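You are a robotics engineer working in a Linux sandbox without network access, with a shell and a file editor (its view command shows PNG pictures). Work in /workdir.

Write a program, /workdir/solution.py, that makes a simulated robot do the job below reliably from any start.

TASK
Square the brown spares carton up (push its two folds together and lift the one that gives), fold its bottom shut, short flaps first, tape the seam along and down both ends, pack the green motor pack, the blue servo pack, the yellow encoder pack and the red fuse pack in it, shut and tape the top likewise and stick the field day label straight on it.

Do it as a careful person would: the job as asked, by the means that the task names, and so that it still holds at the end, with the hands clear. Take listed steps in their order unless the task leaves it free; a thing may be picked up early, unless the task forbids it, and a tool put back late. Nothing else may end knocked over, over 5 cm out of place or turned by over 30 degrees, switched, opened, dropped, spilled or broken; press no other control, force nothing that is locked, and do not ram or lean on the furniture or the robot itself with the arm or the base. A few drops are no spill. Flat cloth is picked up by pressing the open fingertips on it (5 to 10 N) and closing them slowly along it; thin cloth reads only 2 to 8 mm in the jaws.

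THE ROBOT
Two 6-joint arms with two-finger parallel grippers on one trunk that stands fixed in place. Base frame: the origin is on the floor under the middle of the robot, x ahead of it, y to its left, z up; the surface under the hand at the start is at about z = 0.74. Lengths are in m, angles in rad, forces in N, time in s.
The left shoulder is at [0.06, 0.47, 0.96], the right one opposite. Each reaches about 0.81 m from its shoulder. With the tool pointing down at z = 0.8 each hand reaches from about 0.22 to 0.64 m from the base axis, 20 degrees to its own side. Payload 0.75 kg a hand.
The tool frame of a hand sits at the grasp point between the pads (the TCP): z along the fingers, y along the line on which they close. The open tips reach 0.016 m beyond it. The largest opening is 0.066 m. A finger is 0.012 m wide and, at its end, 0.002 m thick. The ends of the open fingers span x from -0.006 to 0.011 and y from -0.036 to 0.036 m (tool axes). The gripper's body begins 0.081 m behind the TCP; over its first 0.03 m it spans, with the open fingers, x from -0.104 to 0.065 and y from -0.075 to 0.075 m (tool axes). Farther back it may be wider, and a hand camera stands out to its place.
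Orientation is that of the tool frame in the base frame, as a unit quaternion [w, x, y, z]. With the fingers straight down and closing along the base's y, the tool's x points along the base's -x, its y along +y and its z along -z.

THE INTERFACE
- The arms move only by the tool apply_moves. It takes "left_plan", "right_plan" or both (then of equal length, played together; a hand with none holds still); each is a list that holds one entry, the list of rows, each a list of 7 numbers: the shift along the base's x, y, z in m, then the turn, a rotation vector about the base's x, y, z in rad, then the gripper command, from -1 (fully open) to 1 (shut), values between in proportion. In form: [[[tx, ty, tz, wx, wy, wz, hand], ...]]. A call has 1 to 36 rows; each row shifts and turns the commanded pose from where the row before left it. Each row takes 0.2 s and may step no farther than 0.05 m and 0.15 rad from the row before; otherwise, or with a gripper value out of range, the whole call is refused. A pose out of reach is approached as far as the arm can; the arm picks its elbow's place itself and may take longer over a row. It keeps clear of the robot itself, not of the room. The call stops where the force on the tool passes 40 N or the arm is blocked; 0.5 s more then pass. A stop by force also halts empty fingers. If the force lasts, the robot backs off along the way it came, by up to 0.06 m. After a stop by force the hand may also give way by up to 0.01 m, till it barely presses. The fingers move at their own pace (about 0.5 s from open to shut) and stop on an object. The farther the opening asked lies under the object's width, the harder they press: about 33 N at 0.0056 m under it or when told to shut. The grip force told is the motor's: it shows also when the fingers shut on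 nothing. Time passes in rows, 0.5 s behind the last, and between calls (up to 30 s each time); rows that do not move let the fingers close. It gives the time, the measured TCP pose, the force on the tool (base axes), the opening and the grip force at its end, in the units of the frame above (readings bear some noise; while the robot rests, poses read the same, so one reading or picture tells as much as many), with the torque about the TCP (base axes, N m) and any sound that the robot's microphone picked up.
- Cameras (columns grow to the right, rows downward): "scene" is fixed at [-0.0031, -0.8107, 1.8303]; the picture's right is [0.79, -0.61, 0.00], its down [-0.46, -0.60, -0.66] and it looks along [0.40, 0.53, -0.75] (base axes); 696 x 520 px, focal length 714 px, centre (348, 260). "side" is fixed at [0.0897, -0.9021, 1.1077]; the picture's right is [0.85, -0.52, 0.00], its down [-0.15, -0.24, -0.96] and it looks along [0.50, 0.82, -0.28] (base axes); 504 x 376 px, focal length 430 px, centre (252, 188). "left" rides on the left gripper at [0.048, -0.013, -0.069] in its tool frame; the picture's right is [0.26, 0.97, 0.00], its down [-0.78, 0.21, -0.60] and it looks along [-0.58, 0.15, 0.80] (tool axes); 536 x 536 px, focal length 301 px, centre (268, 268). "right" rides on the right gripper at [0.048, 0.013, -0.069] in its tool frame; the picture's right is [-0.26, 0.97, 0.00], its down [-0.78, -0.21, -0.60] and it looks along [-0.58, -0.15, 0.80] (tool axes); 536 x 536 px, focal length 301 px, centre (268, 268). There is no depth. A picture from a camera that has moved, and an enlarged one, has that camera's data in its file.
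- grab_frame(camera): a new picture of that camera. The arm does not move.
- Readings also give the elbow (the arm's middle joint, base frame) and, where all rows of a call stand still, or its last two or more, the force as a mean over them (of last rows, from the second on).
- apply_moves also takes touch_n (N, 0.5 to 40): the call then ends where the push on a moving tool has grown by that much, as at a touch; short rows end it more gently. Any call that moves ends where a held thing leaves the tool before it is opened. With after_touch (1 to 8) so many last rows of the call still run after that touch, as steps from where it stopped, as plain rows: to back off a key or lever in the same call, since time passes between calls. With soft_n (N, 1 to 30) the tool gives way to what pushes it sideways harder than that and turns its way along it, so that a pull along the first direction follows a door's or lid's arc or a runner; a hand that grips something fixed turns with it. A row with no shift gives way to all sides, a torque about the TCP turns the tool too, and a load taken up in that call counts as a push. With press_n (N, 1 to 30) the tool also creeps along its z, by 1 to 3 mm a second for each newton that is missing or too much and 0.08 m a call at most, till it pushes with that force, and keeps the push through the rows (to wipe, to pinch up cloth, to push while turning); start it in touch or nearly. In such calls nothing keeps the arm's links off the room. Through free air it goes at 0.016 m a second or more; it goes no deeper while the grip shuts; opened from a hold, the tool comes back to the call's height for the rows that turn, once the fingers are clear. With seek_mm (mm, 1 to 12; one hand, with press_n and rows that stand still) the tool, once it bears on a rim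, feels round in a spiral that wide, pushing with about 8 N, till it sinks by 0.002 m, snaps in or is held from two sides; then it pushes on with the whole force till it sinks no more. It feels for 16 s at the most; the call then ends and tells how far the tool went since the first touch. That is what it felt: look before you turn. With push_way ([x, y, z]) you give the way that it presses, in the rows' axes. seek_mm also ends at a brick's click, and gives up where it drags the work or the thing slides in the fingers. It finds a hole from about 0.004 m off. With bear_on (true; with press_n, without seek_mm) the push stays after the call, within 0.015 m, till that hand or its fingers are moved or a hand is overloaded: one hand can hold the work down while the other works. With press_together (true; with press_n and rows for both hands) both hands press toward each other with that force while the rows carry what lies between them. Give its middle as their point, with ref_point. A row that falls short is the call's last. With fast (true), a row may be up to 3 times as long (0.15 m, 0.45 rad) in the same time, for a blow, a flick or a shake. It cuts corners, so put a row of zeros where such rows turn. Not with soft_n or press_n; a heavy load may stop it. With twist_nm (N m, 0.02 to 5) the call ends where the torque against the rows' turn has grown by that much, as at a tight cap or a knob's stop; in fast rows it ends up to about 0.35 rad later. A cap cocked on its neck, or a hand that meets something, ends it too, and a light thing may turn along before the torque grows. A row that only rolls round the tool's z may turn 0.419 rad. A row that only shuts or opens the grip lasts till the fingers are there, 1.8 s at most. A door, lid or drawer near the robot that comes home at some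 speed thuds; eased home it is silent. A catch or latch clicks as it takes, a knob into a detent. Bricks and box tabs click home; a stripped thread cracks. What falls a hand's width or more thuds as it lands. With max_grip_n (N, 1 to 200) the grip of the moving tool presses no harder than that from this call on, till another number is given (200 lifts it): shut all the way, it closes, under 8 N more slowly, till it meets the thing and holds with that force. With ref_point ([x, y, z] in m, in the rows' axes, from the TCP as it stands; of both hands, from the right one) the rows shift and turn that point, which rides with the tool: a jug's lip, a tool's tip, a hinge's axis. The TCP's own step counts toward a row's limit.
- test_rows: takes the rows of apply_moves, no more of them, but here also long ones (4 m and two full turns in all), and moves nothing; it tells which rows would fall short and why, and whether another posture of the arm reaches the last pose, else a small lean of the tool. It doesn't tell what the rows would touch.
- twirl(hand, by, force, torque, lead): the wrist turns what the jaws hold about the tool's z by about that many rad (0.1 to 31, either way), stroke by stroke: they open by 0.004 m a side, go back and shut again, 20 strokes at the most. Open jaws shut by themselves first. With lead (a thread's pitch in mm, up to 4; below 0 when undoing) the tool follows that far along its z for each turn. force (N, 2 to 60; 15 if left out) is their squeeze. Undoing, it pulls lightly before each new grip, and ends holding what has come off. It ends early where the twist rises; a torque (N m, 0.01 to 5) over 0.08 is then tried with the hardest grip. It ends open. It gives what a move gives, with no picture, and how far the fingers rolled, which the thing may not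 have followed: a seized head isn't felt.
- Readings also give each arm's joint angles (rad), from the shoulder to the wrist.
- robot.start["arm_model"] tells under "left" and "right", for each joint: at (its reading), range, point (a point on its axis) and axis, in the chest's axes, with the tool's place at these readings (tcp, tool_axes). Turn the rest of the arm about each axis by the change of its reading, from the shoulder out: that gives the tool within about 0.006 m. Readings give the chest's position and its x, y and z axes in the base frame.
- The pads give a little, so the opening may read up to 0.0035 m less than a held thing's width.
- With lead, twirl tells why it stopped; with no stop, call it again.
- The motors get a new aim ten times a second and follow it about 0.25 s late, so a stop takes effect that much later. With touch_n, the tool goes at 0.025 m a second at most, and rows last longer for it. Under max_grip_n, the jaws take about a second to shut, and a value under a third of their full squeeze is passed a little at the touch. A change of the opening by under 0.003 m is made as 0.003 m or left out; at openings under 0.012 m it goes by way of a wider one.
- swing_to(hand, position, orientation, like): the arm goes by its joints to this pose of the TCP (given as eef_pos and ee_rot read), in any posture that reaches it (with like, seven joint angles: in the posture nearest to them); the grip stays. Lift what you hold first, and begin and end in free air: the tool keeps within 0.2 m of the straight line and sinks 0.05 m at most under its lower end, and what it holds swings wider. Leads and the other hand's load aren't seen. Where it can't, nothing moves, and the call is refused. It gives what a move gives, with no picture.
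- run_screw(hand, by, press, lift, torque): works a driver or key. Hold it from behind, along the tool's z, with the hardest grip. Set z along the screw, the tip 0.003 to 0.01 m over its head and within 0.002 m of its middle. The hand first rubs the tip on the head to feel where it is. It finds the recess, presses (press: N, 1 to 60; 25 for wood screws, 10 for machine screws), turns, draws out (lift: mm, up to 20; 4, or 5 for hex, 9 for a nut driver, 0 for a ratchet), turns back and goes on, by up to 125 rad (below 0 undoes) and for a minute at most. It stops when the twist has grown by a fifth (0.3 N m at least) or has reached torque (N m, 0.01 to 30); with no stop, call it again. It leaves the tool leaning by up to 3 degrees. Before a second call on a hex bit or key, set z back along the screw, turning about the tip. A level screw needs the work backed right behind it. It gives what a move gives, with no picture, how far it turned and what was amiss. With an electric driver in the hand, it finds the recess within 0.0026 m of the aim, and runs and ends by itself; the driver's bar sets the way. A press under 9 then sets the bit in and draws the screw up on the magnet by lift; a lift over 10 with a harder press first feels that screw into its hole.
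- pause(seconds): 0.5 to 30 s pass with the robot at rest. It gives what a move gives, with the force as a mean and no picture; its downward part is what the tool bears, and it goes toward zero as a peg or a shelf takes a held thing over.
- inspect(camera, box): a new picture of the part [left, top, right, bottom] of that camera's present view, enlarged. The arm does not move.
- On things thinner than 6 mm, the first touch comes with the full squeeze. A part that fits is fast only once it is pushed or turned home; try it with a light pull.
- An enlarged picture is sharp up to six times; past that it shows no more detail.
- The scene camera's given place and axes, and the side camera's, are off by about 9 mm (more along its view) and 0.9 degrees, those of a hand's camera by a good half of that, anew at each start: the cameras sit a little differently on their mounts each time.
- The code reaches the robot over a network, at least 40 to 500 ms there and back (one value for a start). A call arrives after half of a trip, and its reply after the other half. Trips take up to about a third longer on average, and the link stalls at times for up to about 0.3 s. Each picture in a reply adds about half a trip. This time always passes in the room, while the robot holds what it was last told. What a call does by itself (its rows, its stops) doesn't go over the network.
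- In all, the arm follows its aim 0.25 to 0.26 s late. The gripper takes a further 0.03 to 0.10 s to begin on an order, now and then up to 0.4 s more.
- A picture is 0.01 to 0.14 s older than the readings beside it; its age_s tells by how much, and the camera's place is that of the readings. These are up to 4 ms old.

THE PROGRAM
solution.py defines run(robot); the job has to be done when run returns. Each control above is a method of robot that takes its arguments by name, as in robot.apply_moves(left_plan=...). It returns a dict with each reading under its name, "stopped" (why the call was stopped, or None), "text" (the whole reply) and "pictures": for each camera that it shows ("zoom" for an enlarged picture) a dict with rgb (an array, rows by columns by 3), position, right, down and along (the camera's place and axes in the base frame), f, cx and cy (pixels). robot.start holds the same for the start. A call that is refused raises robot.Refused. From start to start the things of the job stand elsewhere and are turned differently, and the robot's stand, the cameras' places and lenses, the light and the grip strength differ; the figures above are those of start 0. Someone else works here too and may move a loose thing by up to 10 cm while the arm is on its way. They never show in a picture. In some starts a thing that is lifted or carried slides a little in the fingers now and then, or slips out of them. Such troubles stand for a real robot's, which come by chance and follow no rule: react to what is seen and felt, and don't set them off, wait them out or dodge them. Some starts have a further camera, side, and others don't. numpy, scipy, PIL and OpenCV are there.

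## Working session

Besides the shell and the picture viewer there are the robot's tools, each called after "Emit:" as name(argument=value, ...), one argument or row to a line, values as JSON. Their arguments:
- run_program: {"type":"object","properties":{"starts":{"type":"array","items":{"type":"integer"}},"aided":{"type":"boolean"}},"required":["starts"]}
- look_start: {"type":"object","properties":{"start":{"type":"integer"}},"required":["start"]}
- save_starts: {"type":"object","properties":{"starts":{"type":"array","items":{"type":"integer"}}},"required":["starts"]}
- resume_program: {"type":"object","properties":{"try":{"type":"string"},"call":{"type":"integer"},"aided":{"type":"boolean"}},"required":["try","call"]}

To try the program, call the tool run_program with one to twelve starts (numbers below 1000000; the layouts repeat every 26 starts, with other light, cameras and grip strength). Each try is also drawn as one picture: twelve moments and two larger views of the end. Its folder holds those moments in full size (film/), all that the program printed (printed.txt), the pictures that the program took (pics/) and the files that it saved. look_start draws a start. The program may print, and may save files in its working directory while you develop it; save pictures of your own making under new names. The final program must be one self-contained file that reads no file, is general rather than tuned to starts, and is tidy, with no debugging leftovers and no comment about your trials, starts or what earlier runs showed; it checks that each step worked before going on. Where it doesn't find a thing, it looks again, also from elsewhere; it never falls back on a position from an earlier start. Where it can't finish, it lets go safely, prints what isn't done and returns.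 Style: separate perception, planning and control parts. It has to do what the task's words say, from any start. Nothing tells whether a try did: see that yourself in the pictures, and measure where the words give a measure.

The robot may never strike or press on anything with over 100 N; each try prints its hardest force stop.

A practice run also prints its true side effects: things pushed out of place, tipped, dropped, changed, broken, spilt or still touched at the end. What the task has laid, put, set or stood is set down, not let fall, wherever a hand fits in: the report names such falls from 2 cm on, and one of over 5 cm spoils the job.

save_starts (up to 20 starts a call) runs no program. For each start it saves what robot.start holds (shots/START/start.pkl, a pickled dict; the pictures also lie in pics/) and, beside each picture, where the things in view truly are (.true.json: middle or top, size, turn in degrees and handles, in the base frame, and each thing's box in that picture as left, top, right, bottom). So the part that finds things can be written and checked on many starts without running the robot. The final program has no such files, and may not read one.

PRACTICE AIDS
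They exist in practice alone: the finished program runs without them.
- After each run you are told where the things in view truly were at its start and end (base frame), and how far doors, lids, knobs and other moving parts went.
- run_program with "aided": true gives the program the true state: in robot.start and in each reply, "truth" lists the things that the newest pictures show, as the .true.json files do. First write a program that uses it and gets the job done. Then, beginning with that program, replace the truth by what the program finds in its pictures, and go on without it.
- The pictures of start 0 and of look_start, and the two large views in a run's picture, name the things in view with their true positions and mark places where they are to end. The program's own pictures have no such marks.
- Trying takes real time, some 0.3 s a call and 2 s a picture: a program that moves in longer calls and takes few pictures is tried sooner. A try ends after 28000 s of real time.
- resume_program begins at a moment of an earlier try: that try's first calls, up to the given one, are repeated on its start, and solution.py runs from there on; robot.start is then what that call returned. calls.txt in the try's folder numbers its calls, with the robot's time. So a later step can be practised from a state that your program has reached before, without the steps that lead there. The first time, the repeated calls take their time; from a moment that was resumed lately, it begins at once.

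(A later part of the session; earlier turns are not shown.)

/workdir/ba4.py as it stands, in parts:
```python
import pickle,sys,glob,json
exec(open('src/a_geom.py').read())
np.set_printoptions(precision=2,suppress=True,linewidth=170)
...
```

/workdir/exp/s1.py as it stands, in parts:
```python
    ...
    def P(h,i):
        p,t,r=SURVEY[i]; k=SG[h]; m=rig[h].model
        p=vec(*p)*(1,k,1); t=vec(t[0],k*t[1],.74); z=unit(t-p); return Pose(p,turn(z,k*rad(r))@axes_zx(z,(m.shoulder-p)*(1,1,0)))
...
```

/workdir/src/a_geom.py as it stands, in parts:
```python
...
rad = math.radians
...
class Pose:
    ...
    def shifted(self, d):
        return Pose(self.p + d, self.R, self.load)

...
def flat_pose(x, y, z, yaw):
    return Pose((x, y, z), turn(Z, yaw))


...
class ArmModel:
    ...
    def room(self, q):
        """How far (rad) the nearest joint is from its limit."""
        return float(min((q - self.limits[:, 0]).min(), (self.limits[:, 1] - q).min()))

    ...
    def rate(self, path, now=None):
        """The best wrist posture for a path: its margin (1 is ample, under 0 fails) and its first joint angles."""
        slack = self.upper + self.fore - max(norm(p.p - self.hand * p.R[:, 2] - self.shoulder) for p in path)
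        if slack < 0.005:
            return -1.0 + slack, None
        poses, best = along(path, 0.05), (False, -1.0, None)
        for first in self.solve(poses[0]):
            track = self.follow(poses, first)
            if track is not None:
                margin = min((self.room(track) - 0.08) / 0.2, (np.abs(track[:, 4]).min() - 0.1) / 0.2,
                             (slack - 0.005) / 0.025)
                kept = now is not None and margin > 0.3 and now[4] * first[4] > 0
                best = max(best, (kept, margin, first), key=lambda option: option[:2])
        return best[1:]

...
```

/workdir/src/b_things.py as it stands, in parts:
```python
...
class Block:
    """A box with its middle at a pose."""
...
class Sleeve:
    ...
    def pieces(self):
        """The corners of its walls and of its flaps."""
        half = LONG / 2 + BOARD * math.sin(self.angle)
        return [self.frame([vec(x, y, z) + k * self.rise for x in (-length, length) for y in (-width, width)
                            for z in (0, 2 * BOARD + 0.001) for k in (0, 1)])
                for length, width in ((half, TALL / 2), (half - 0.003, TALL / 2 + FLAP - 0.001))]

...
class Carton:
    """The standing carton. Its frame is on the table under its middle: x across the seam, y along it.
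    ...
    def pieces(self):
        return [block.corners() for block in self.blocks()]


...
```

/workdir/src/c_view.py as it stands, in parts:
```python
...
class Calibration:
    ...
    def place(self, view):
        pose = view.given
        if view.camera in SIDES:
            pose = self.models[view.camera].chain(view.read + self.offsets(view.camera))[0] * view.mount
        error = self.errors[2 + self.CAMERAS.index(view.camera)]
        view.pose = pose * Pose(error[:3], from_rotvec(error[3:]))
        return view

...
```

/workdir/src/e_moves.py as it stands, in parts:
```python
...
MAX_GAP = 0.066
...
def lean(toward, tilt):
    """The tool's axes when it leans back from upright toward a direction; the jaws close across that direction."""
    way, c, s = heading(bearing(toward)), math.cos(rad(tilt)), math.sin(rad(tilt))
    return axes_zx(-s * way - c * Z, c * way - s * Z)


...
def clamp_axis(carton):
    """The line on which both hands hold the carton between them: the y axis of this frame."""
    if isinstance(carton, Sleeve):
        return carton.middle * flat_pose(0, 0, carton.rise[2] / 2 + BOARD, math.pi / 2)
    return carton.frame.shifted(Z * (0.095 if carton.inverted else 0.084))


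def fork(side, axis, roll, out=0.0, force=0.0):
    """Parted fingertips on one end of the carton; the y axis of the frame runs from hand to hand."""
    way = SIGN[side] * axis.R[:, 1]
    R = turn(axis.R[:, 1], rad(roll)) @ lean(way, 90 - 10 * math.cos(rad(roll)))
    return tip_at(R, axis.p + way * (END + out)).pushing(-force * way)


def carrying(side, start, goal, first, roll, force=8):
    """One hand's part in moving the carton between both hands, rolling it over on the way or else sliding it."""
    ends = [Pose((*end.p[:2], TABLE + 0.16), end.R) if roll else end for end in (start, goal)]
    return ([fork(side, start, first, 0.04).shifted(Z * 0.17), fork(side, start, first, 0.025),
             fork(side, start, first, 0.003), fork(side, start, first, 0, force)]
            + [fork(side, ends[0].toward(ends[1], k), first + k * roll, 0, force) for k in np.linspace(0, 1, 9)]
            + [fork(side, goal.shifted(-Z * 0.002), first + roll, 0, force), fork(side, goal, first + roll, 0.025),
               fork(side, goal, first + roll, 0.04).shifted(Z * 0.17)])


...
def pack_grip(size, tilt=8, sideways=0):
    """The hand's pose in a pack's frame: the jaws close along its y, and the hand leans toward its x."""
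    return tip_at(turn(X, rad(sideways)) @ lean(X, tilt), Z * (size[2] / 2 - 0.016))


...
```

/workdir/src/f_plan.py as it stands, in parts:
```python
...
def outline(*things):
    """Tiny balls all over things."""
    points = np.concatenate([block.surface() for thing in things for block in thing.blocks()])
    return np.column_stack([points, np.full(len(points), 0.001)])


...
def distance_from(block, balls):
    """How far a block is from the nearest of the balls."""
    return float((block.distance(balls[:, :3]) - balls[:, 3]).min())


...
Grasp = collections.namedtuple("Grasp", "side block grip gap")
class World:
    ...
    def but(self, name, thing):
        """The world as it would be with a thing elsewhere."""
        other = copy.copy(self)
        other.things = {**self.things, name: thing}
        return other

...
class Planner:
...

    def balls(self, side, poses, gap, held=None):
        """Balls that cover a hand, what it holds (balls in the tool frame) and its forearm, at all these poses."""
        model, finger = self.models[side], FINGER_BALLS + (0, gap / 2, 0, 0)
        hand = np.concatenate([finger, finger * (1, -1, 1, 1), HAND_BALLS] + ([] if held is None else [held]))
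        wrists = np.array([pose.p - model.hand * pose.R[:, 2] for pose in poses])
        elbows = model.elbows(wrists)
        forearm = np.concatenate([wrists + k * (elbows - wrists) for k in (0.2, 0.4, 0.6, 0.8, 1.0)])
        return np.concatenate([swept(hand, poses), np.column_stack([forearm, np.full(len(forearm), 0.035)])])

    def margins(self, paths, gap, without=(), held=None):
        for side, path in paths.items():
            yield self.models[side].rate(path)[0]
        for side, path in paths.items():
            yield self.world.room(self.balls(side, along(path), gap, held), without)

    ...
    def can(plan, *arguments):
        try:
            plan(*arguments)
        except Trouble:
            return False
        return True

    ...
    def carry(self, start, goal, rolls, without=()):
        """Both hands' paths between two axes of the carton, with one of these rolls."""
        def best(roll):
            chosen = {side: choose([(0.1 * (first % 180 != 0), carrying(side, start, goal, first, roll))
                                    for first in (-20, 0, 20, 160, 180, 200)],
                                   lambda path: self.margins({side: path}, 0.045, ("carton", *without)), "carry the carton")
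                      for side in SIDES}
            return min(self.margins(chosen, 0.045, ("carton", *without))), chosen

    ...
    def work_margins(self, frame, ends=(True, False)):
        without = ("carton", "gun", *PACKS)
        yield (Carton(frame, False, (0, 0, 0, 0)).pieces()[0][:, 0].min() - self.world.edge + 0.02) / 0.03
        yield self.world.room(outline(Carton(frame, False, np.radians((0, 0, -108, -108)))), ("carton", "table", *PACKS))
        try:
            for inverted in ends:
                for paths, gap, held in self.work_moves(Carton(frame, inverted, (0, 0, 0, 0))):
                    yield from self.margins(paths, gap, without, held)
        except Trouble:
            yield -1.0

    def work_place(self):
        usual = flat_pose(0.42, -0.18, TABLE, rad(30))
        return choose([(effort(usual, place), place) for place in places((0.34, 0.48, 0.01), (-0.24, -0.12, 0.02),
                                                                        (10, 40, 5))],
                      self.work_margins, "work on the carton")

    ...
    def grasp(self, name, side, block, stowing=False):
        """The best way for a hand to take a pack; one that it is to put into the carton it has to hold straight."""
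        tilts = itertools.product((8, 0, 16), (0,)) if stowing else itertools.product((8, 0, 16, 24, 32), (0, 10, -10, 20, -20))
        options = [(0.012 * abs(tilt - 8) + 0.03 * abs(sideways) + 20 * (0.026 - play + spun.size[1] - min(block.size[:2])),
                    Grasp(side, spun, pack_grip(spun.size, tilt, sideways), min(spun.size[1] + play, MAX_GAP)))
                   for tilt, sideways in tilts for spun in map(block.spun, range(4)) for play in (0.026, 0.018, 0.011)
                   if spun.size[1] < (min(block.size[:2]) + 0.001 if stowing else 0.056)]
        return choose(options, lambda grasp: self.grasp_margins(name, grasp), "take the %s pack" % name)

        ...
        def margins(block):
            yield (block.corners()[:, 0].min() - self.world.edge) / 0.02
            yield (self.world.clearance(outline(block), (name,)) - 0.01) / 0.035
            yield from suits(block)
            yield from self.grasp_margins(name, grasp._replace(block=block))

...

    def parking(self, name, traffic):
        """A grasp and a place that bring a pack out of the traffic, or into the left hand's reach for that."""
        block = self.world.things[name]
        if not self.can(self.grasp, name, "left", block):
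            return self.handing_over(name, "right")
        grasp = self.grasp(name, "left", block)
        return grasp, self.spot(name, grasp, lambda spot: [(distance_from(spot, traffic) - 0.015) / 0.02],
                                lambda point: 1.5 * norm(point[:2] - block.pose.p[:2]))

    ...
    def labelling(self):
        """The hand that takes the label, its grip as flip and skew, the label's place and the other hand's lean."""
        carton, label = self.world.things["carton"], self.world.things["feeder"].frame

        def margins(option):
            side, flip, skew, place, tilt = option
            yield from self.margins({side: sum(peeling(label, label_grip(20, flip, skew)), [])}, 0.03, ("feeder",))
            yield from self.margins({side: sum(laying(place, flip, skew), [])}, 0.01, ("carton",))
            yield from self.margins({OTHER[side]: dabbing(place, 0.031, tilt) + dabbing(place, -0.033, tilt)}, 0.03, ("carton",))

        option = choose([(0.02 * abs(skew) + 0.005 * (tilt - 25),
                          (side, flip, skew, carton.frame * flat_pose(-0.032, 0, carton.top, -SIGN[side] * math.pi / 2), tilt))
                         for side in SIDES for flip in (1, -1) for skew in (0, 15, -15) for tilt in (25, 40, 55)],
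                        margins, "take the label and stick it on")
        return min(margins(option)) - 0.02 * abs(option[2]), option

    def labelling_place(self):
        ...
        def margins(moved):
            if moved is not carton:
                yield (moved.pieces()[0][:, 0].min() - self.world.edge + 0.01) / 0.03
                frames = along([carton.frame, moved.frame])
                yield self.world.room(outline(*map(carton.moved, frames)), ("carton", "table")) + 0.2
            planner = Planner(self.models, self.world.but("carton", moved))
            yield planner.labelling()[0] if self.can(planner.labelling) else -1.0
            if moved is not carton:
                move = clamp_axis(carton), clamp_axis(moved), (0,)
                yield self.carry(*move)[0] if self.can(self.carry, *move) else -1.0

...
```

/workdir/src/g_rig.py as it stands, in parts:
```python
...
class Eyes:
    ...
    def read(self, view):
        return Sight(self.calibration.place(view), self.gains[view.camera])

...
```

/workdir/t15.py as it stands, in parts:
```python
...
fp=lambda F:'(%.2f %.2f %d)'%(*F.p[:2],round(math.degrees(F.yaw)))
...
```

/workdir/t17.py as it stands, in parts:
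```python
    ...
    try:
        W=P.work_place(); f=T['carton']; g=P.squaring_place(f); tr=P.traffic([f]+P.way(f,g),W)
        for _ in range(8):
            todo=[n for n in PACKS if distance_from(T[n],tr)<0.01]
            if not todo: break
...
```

```bash
cd /workdir; python3 - <<'E'
import re
def sub(fn,a,b,n=1):
    s=open(fn).read(); assert s.count(a)>=1,(fn,a); open(fn,'w').write(s.replace(a,b))
sub('src/a_geom.py','(self.room(track) - 0.08) / 0.2','(self.room(track) - 0.05) / 0.2')
sub('src/e_moves.py','lean(way, 90 - 10 * math.cos(rad(roll)))','lean(way, 90 - 13 * math.cos(rad(roll)))')
sub('src/e_moves.py','[fork(side, start, first, 0.04).shifted(Z * 0.17), fork(side, start, first, 0.025),','[fork(side, start, first, 0.04).shifted(Z * 0.17), fork(side, start, first, 0.022).shifted(Z * 0.01),')
sub('src/e_moves.py','''fork(side, goal, first + roll, 0.025),
               fork(side, goal, first + roll, 0.04).shifted(Z * 0.17)])''','''
               fork(side, goal, first + roll, 0.022).shifted(Z * 0.01), fork(side, goal, first + roll, 0.04).shifted(Z * 0.17)])''')
sub('src/e_moves.py','0, force), \n','0, force),\n')
sub('src/f_plan.py','''[(0.1 * (first % 180 != 0), carrying(side, start, goal, first, roll))
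                                    for first in (-20, 0, 20, 160, 180, 200)]''','''[(0.005 * abs(aside), carrying(side, start, goal, first + aside, roll))
                                    for first in (0, 180) for aside in (0, 20, -20, 40, -40)]''')
sub('src/f_plan.py','''pieces()[0][:, 0].min() - self.world.edge + 0.02) / 0.03
        yield self.world.room(outline(Carton''','''pieces()[0][:, 0].min() - self.world.edge + 0.04) / 0.04
        yield self.world.room(outline(Carton''')
sub('src/f_plan.py','''                    yield from self.margins(paths, gap, without, held)
        except''','''                    yield from self.margins(paths, gap, without, held)
            if len(ends) == 2:
                yield self.carry(*(clamp_axis(Carton(frame, inverted, (0, 0, 0, 0))) for inverted in ends), (180, -180), PACKS)[0] + 0.1
        except''')
sub('src/f_plan.py','''        tilts = itertools.product((8, 0, 16), (0,)) if stowing else itertools.product((8, 0, 16, 24, 32), (0, 10, -10, 20, -20))
        options = [(0.012 * abs(tilt - 8) + 0.03 * abs(sideways) + 20 * (0.026 - play + spun.size[1] - min(block.size[:2])),
                    Grasp(side, spun, pack_grip(spun.size, tilt, sideways), min(spun.size[1] + play, MAX_GAP)))
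                   for tilt, sideways in tilts for spun in map(block.spun, range(4)) for play in (0.026, 0.018, 0.011)
                   if spun.size[1] < (min(block.size[:2]) + 0.001 if stowing else 0.056)]
''','''        leans = (itertools.product((8, 0, 16), (0,), (0,)) if stowing else
                 itertools.product((8, 0, 16, 24, 32, 40), (0, 10, -10, 20, -20), (0, 18, -18)))
        options = []
        for (tilt, sideways, askew), spun, play in itertools.product(leans, map(block.spun, range(4)), (0.026, 0.018, 0.011)):
            width = spun.size[1] + 0.006 * bool(askew)
            if width < (min(block.size[:2]) + 0.001 if stowing else 0.056):
                gripped = Block(spun.pose * flat_pose(0, 0, 0, rad(askew)), spun.size)
                options.append((0.012 * abs(tilt - 8) + 0.03 * abs(sideways) + 0.012 * abs(askew)
                                + 20 * (0.026 - play + width - min(block.size[:2])),
                                Grasp(side, gripped, pack_grip(spun.size, tilt, sideways), min(width + play, MAX_GAP))))
''')
sub('src/f_plan.py','''    def parking(self''','''    def in_the_way(self, name, traffic, work):
        """Whether a pack lies in the traffic, or will be out of reach once the carton stands at its work place."""
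        block, later = self.world.things[name], self.with_carton(Carton(work, False, np.radians((0, 0, -60, -60))))
        return distance_from(block, traffic) < 0.01 or not (self.can(later.grasp, name, "left", block)
                                                            or self.can(later.grasp, name, "right", block, True))

    def parking(self''')
sub('src/f_plan.py','''    def balls(self, side''','''    def with_carton(self, carton):
        return Planner(self.models, self.world.but("carton", carton))

    def balls(self, side''')
sub('src/f_plan.py','''Planner(self.models, self.world.but("carton", moved))''','self.with_carton(moved)')
sub('src/f_plan.py','for skew in (0, 15, -15) for tilt','for skew in (0, 15, -15, 30, -30) for tilt')
sub('t17.py','distance_from(T[n],tr)<0.01','P.in_the_way(n,tr,W)')
sub('t17.py',"W=P.work_place(); f","W=P.work_place(); o+='e%.2f W%s %.2f'%(P.world.edge,fp(W),min(P.work_margins(W))); f")
E
(python3 t17.py 0 2 3 5 8 9 > /tmp/a.txt 2>&1 & python3 t17.py 11 12 13 17 20 24 > /tmp/b.txt 2>&1; wait); cat /tmp/a.txt /tmp/b.txt
```

```text
0 e0.29 W(0.40 -0.16 30) 0.73 gL(.37 -.04>(.42 .30  t16 m1.3 bL(.52 -.03>(.50 .42  t31 m0.5 rL(.37 .07 >(.36 .42  t8 m1.6 |9s  g(.34 .06 79) b(.34 .06 79) y(.34 .06 79) r(.34 .06 79) |3s  label (0.58 0.08 -2) at W 0.9 left 1 -30 25 0s
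2 e0.29 W(0.40 -0.16 30) 0.73 gL(.45 .06 >(.36 .34  t8 m1.2 bL(.49 .18 >(.56 .18  t8 m0.6 rL(.37 .21 >(.46 .40  t8 m1.6 |7s  g(.34 .06 79) b(.34 .06 79) y(.34 .06 79) r(.34 .06 79) |3s  label (0.61 0.05 35) at (0.39 0.18 0) 0.7 right 1 0 25 18s
3 e0.27 W(0.40 -0.16 30) 0.74 gL(.45 -.07>(.44 .24  t33 m0.6 bL(.47 .02 >(.52 .34  t16 m1.0 yL(.35 .16 >(.32 .22  t8 m0.9 rL(.36 .00 >(.44 .14  t8 m1.2 |12s  g(.32 .06 77) b(.32 .06 77) y(.32 .06 77) r(.32 .04 76) |2s  label (0.57 0.00 14) at (0.39 0.14 -15) 0.7 right -1 30 25 19s
5 e0.28 W(0.39 -0.18 25) 0.73 gL(.36 -.11>(.36 .26  t40 m0.6 bL(.39 -.01>(.50 .32  t8 m1.0 yL(.46 .11 >(.40 .38  t8 m1.6 rL(.35 .14 >(.58 .40  t8 m1.6 |8s  g(.34 .04 78) b(.34 .04 78) y(.34 .04 78) r(.34 .04 78) |1s  label (0.63 -0.15 4) at (0.42 0.06 15) 1.5 right 1 0 25 9s
8 e0.23 W(0.37 -0.20 25) 0.46 gL(.33 .03 >(.36 .26  t8 m1.8 bR(.58 -.11>(.36 .02  t24 m1.0 bL(.36 .02 >(.42 .34  t8 m1.2 yL(.42 -.12>(.58 .38  t40 m0.5 rL(.41 .11 >(.38 .44  t8 m1.6 |22s  g(.32 .04 121) b(.32 .04 121) y(.32 .04 121) r(.30 .04 119) |0s  label (0.50 0.01 -1) at W 0.4 left -1 -15 25 2s
9 e0.28 W(0.39 -0.18 25) 0.72 gL(.34 .02 >(.42 .22  t8 m1.0 bR(.45 -.12>(.38 .02  t8 m0.2 bL(.38 .02 >(.48 .30  t8 m1.4 yL(.34 -.09>(.34 .34  t24 m1.4 rL(.37 .14 >(.44 .42  t8 m0.9 |9s  g(.34 .04 78) b(.34 .04 78) y(.34 .04 78) r(.34 .04 78) |1s  label (0.57 -0.02 0) at (0.39 0.18 15) 0.4 right 1 0 25 15s
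11 e0.29 W(0.41 -0.12 35) 0.48 gL(.44 .05 >(.44 .38  t8 m1.3 bL(.38 .18 >(.58 .20  t8 m1.7 rL(.51 .14 >(.52 .46  t8 m0.3 |31s  g(.34 .08 81) b(.32 .08 79) y(.32 .08 79) r(.32 .08 79) |5s  label (0.59 0.08 2) at W 0.8 left -1 -30 25 0s
12 e0.29 W(0.40 -0.14 30) 0.64 gL(.37 .07 >(.36 .30  t8 m0.5 bL(.50 .07 >(.44 .38  t16 m1.4 yL(.37 .15 >(.34 .42  t8 m2.5 rR(.62 -.07>(.36 .14  t40 m0.3 rL(.36 .14 >(.50 .46  t8 m1.6 |16s  g(.34 .06 79) b(.34 .06 79) y(.34 .06 79) r(.34 .06 79) |5s  label (0.59 0.19 12) at W 0.9 left -1 15 25 0s
13 e0.29 W(0.42 -0.16 30) 0.70 gL(.36 .00 >(.44 .24  t8 m1.6 bL(.35 -.11>(.36 .34  t40 m1.0 yL(.38 .15 >(.50 .32  t8 m2.1 rL(.47 .02 >(.58 .40  t24 m1.1 |13s  g(.34 .04 78) b(.34 .04 78) y(.34 .04 78) r(.34 .04 78) |2s  label (0.60 -0.01 17) at (0.39 0.14 15) 0.5 right 1 0 25 16s
17 e0.28 W(0.39 -0.18 25) 0.72 gL(.36 .01 >(.38 .28  t8 m1.6 bL(.48 -.05>(.58 .02  t40 m0.9 yL(.32 .11 >(.50 .32  t8 m2.1 rL(.48 .17 >(.40 .42  t32 m0.5 |13s  g(.34 .04 78) b(.34 .04 78) y(.34 .04 78) r(.34 .04 78) |1s  label (0.61 -0.10 -2) at (0.39 0.10 0) 1.3 right 1 15 25 12s
20 e0.28 W(0.40 -0.16 30) 0.74 gL(.46 .16 >(.48 .20  t8 m1.6 bL(.45 .02 >(.40 .32  t13 m1.0 yL(.35 .01 >(.48 .40  t8 m1.6 rL(.34 .22 >(.36 .44  t8 m1.5 |7s  g(.34 .06 79) b(.34 .06 79) y(.34 .06 79) r(.32 .06 77) |3s  label (0.55 0.03 3) at W 0.6 left 1 -30 25 0s
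24 e0.29 W(0.40 -0.16 30) 0.73 gL(.38 .03 >(.40 .30  t0 m0.8 bL(.46 .08 >(.46 .38  t0 m0.9 yL(.45 .17 >(.36 .42  t8 m1.2 rL(.34 .15 >(.48 .20  t8 m1.6 |23s  g(.34 .06 79) b(.34 .06 79) y(.34 .06 79) r(.34 .06 79) |3s  label (0.60 0.07 18) at W 0.5 left -1 -30 25 0s
```

```bash
cd /workdir; cat exp/s1.py; head -c 1500 runs/056_start0/printed.txt; sed -n 1,12p runs/056_start0/calls.txt | cut -c1-200; tail -2 runs/056_start0/calls.txt | cut -c1-200; ls runs/056_start0 runs/056_start0/pics | head -30; grep -h "def dpick" -A22 src_exp/y_dev_old.py | cut -c1-220
```

```text
SURVEY=[((.36,.34,1.08),(.38,.33),0),((.25,.35,1.05),(.45,.3),-30),((.30,.20,1.15),(.58,0),0),((.36,.14,1.12),(.42,-.12),0),((.40,.18,1.10),(.40,.14),0),((.50,.22,.98),(.56,.08),0),((.50,.32,1.0),(.42,.12),-70),((.42,.12,.95),(.44,.05),-110),((.34,.13,.97),(.50,.16),-60),((.28,.28,.96),(.44,.15),70),((.44,.15,1.0),(.38,.10),100),((.46,.40,1.04),(.45,.2),120),((.36,.55,1.08),(.44,.58),20)]
def run(robot):
    tap,rig=begin(robot,usecal=False); shots=[]
    def P(h,i):
        p,t,r=SURVEY[i]; k=SG[h]; m=rig[h].model
        p=vec(*p)*(1,k,1); t=vec(t[0],k*t[1],.74); z=unit(t-p); return Pose(p,turn(z,k*rad(r))@axes_zx(z,(m.shoulder-p)*(1,1,0)))
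    def shoot(c):
        p=tap.grab_frame(camera=c)['pictures'][c]; shots.append(dict(camera=c,pic=p,read=rig[c].read if c in SIDES else None,reported=(rig[c].reported.p,rig[c].reported.R) if c in SIDES else None))
    for h in SIDES: rig.take_over(h)
    n=len(SURVEY)
    for i in range(n):
        rig.swing({'left':P('left',i),'right':P('right',n-1-i)},speed=0.24,spin=0.7)
        for h in SIDES: shoot(h)
        if i in (0,n-1): shoot('scene')
    pickle.dump(shots,open('shots.pkl','wb')); print(tap.last['time_s'])
41.4
1 0.8 s swing_to
2 1.6 s swing_to
3 3.7 s apply_moves
4 3.8 s grab_frame
5 3.9 s grab_frame
6 4.0 s grab_frame
7 7.9 s apply_moves
8 7.9 s grab_frame
9 8.0 s grab_frame
10 10.2 s apply_moves
11 10.3 s grab_frame
12 10.4 s grab_frame
42 41.6 s grab_frame
43 41.6 s grab_frame
runs/056_start0:
calls.txt
film
film.png
first.pkl
log.txt
pics
printed.txt
recs.jsonl
shots.pkl
solution.py

runs/056_start0/pics:
000_left.json
000_left.png
000_right.json
000_right.png
000_scene.json
000_scene.png
000_side.json
000_side.png
004_left.json
004_left.png
005_right.json
005_right.png
006_scene.json
006_scene.png
008_left.json
008_left.png
009_right.json
def dpick(rig, s, n, P, g, lift=0.1):
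    opts = [P, P * Pose(R=turn(Z, math.pi))]; P = min(opts, key=lambda P: abs(wrap(P.yaw - bearing(rig[s].model.shoulder - P.p)))); G = P * g
    back = unit((rig[s].model.shoulder - G.p) * vec(1, 1, 0)); hi = G.shifted(Z * lift + back * 0.03)
    rig.set_jaws({s: 0.066}); rig.swing({s: [hi, G]}); rig.go({s: G.shifted(Z * 0.03)}); rig.settle([s]); rig.go({s: G}, speed=0.06); rig.set_jaws({s: SIZE[n][1] - 0.006})
    print(n, 'gap', rig[s].gap); rig.go({s: [G.shifted(Z * 0.05), hi]}, speed=0.1)
def dplace(rig, s, n, P, g, lift=0.1, play=0.008, back=0.03):
    G = P * g; back = back * unit((rig[s].model.shoulder - G.p) * vec(1, 1, 0)); hi = G.shifted(Z * lift + back)
    rig.swing({s: [hi, G]}); rig.go({s: G.shifted(Z * 0.05)}, speed=0.08); rig.settle([s]); rig.go({s: G}, speed=0.04); show(rig, n, [s]); rig.set_jaws({s: SIZE[n][1] + play}); rig.go({s: [G.shifted(Z * 0.04), hi]}, spee
SH = vec(0.006, 0, 0)
def short(B, H, s, th, r=0.036, dz=0, F=0):
    ey = B.R[:, 1]; t = rad(th); k = SG[s]; R = lean(bearing(k * ey), rad(33 if k > 0 else 28))
    return at(R, TIP, B((0, k * (0.112 - r * math.sin(t) + 0.006 * math.cos(t)), H + r * math.cos(t) + 0.004 * math.sin(t) + dz))).pushing(F * (-k * ey * math.cos(t) - Z * math.sin(t)))
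def long(B, H, s, th, dz=0, F=0, da=0):
    ex, ey = B.R[:, 0], B.R[:, 1]; t = rad(th); k = SG[s]; R = lean(bearing(k * ey), rad(55 if k > 0 else 35))
    u = max(t, 0); a = 0.077 - 0.075 * math.sin(t) + 0.017 * math.sin(u) + 0.010 * math.cos(u) + da; z = H + 0.075 * math.cos(t) - 0.017 * math.cos(u) + 0.006 * math.sin(u) + dz
    return at(R, TIP, B((k * a, 0.05 - k * 0.012, z))).pushing(F * (-k * ex * math.cos(u) - Z * math.sin(u)))
def lgrip(pitch, k, depth=0.018):
    """Tool in the label's frame (x along it, away from the free end)."""
    p = rad(pitch); return at(axes_zx(vec(math.cos(p), 0, -math.sin(p)), k * Y), TIP, vec(-0.0465 + depth, 0, -depth * math.tan(p) * 0.5))
```

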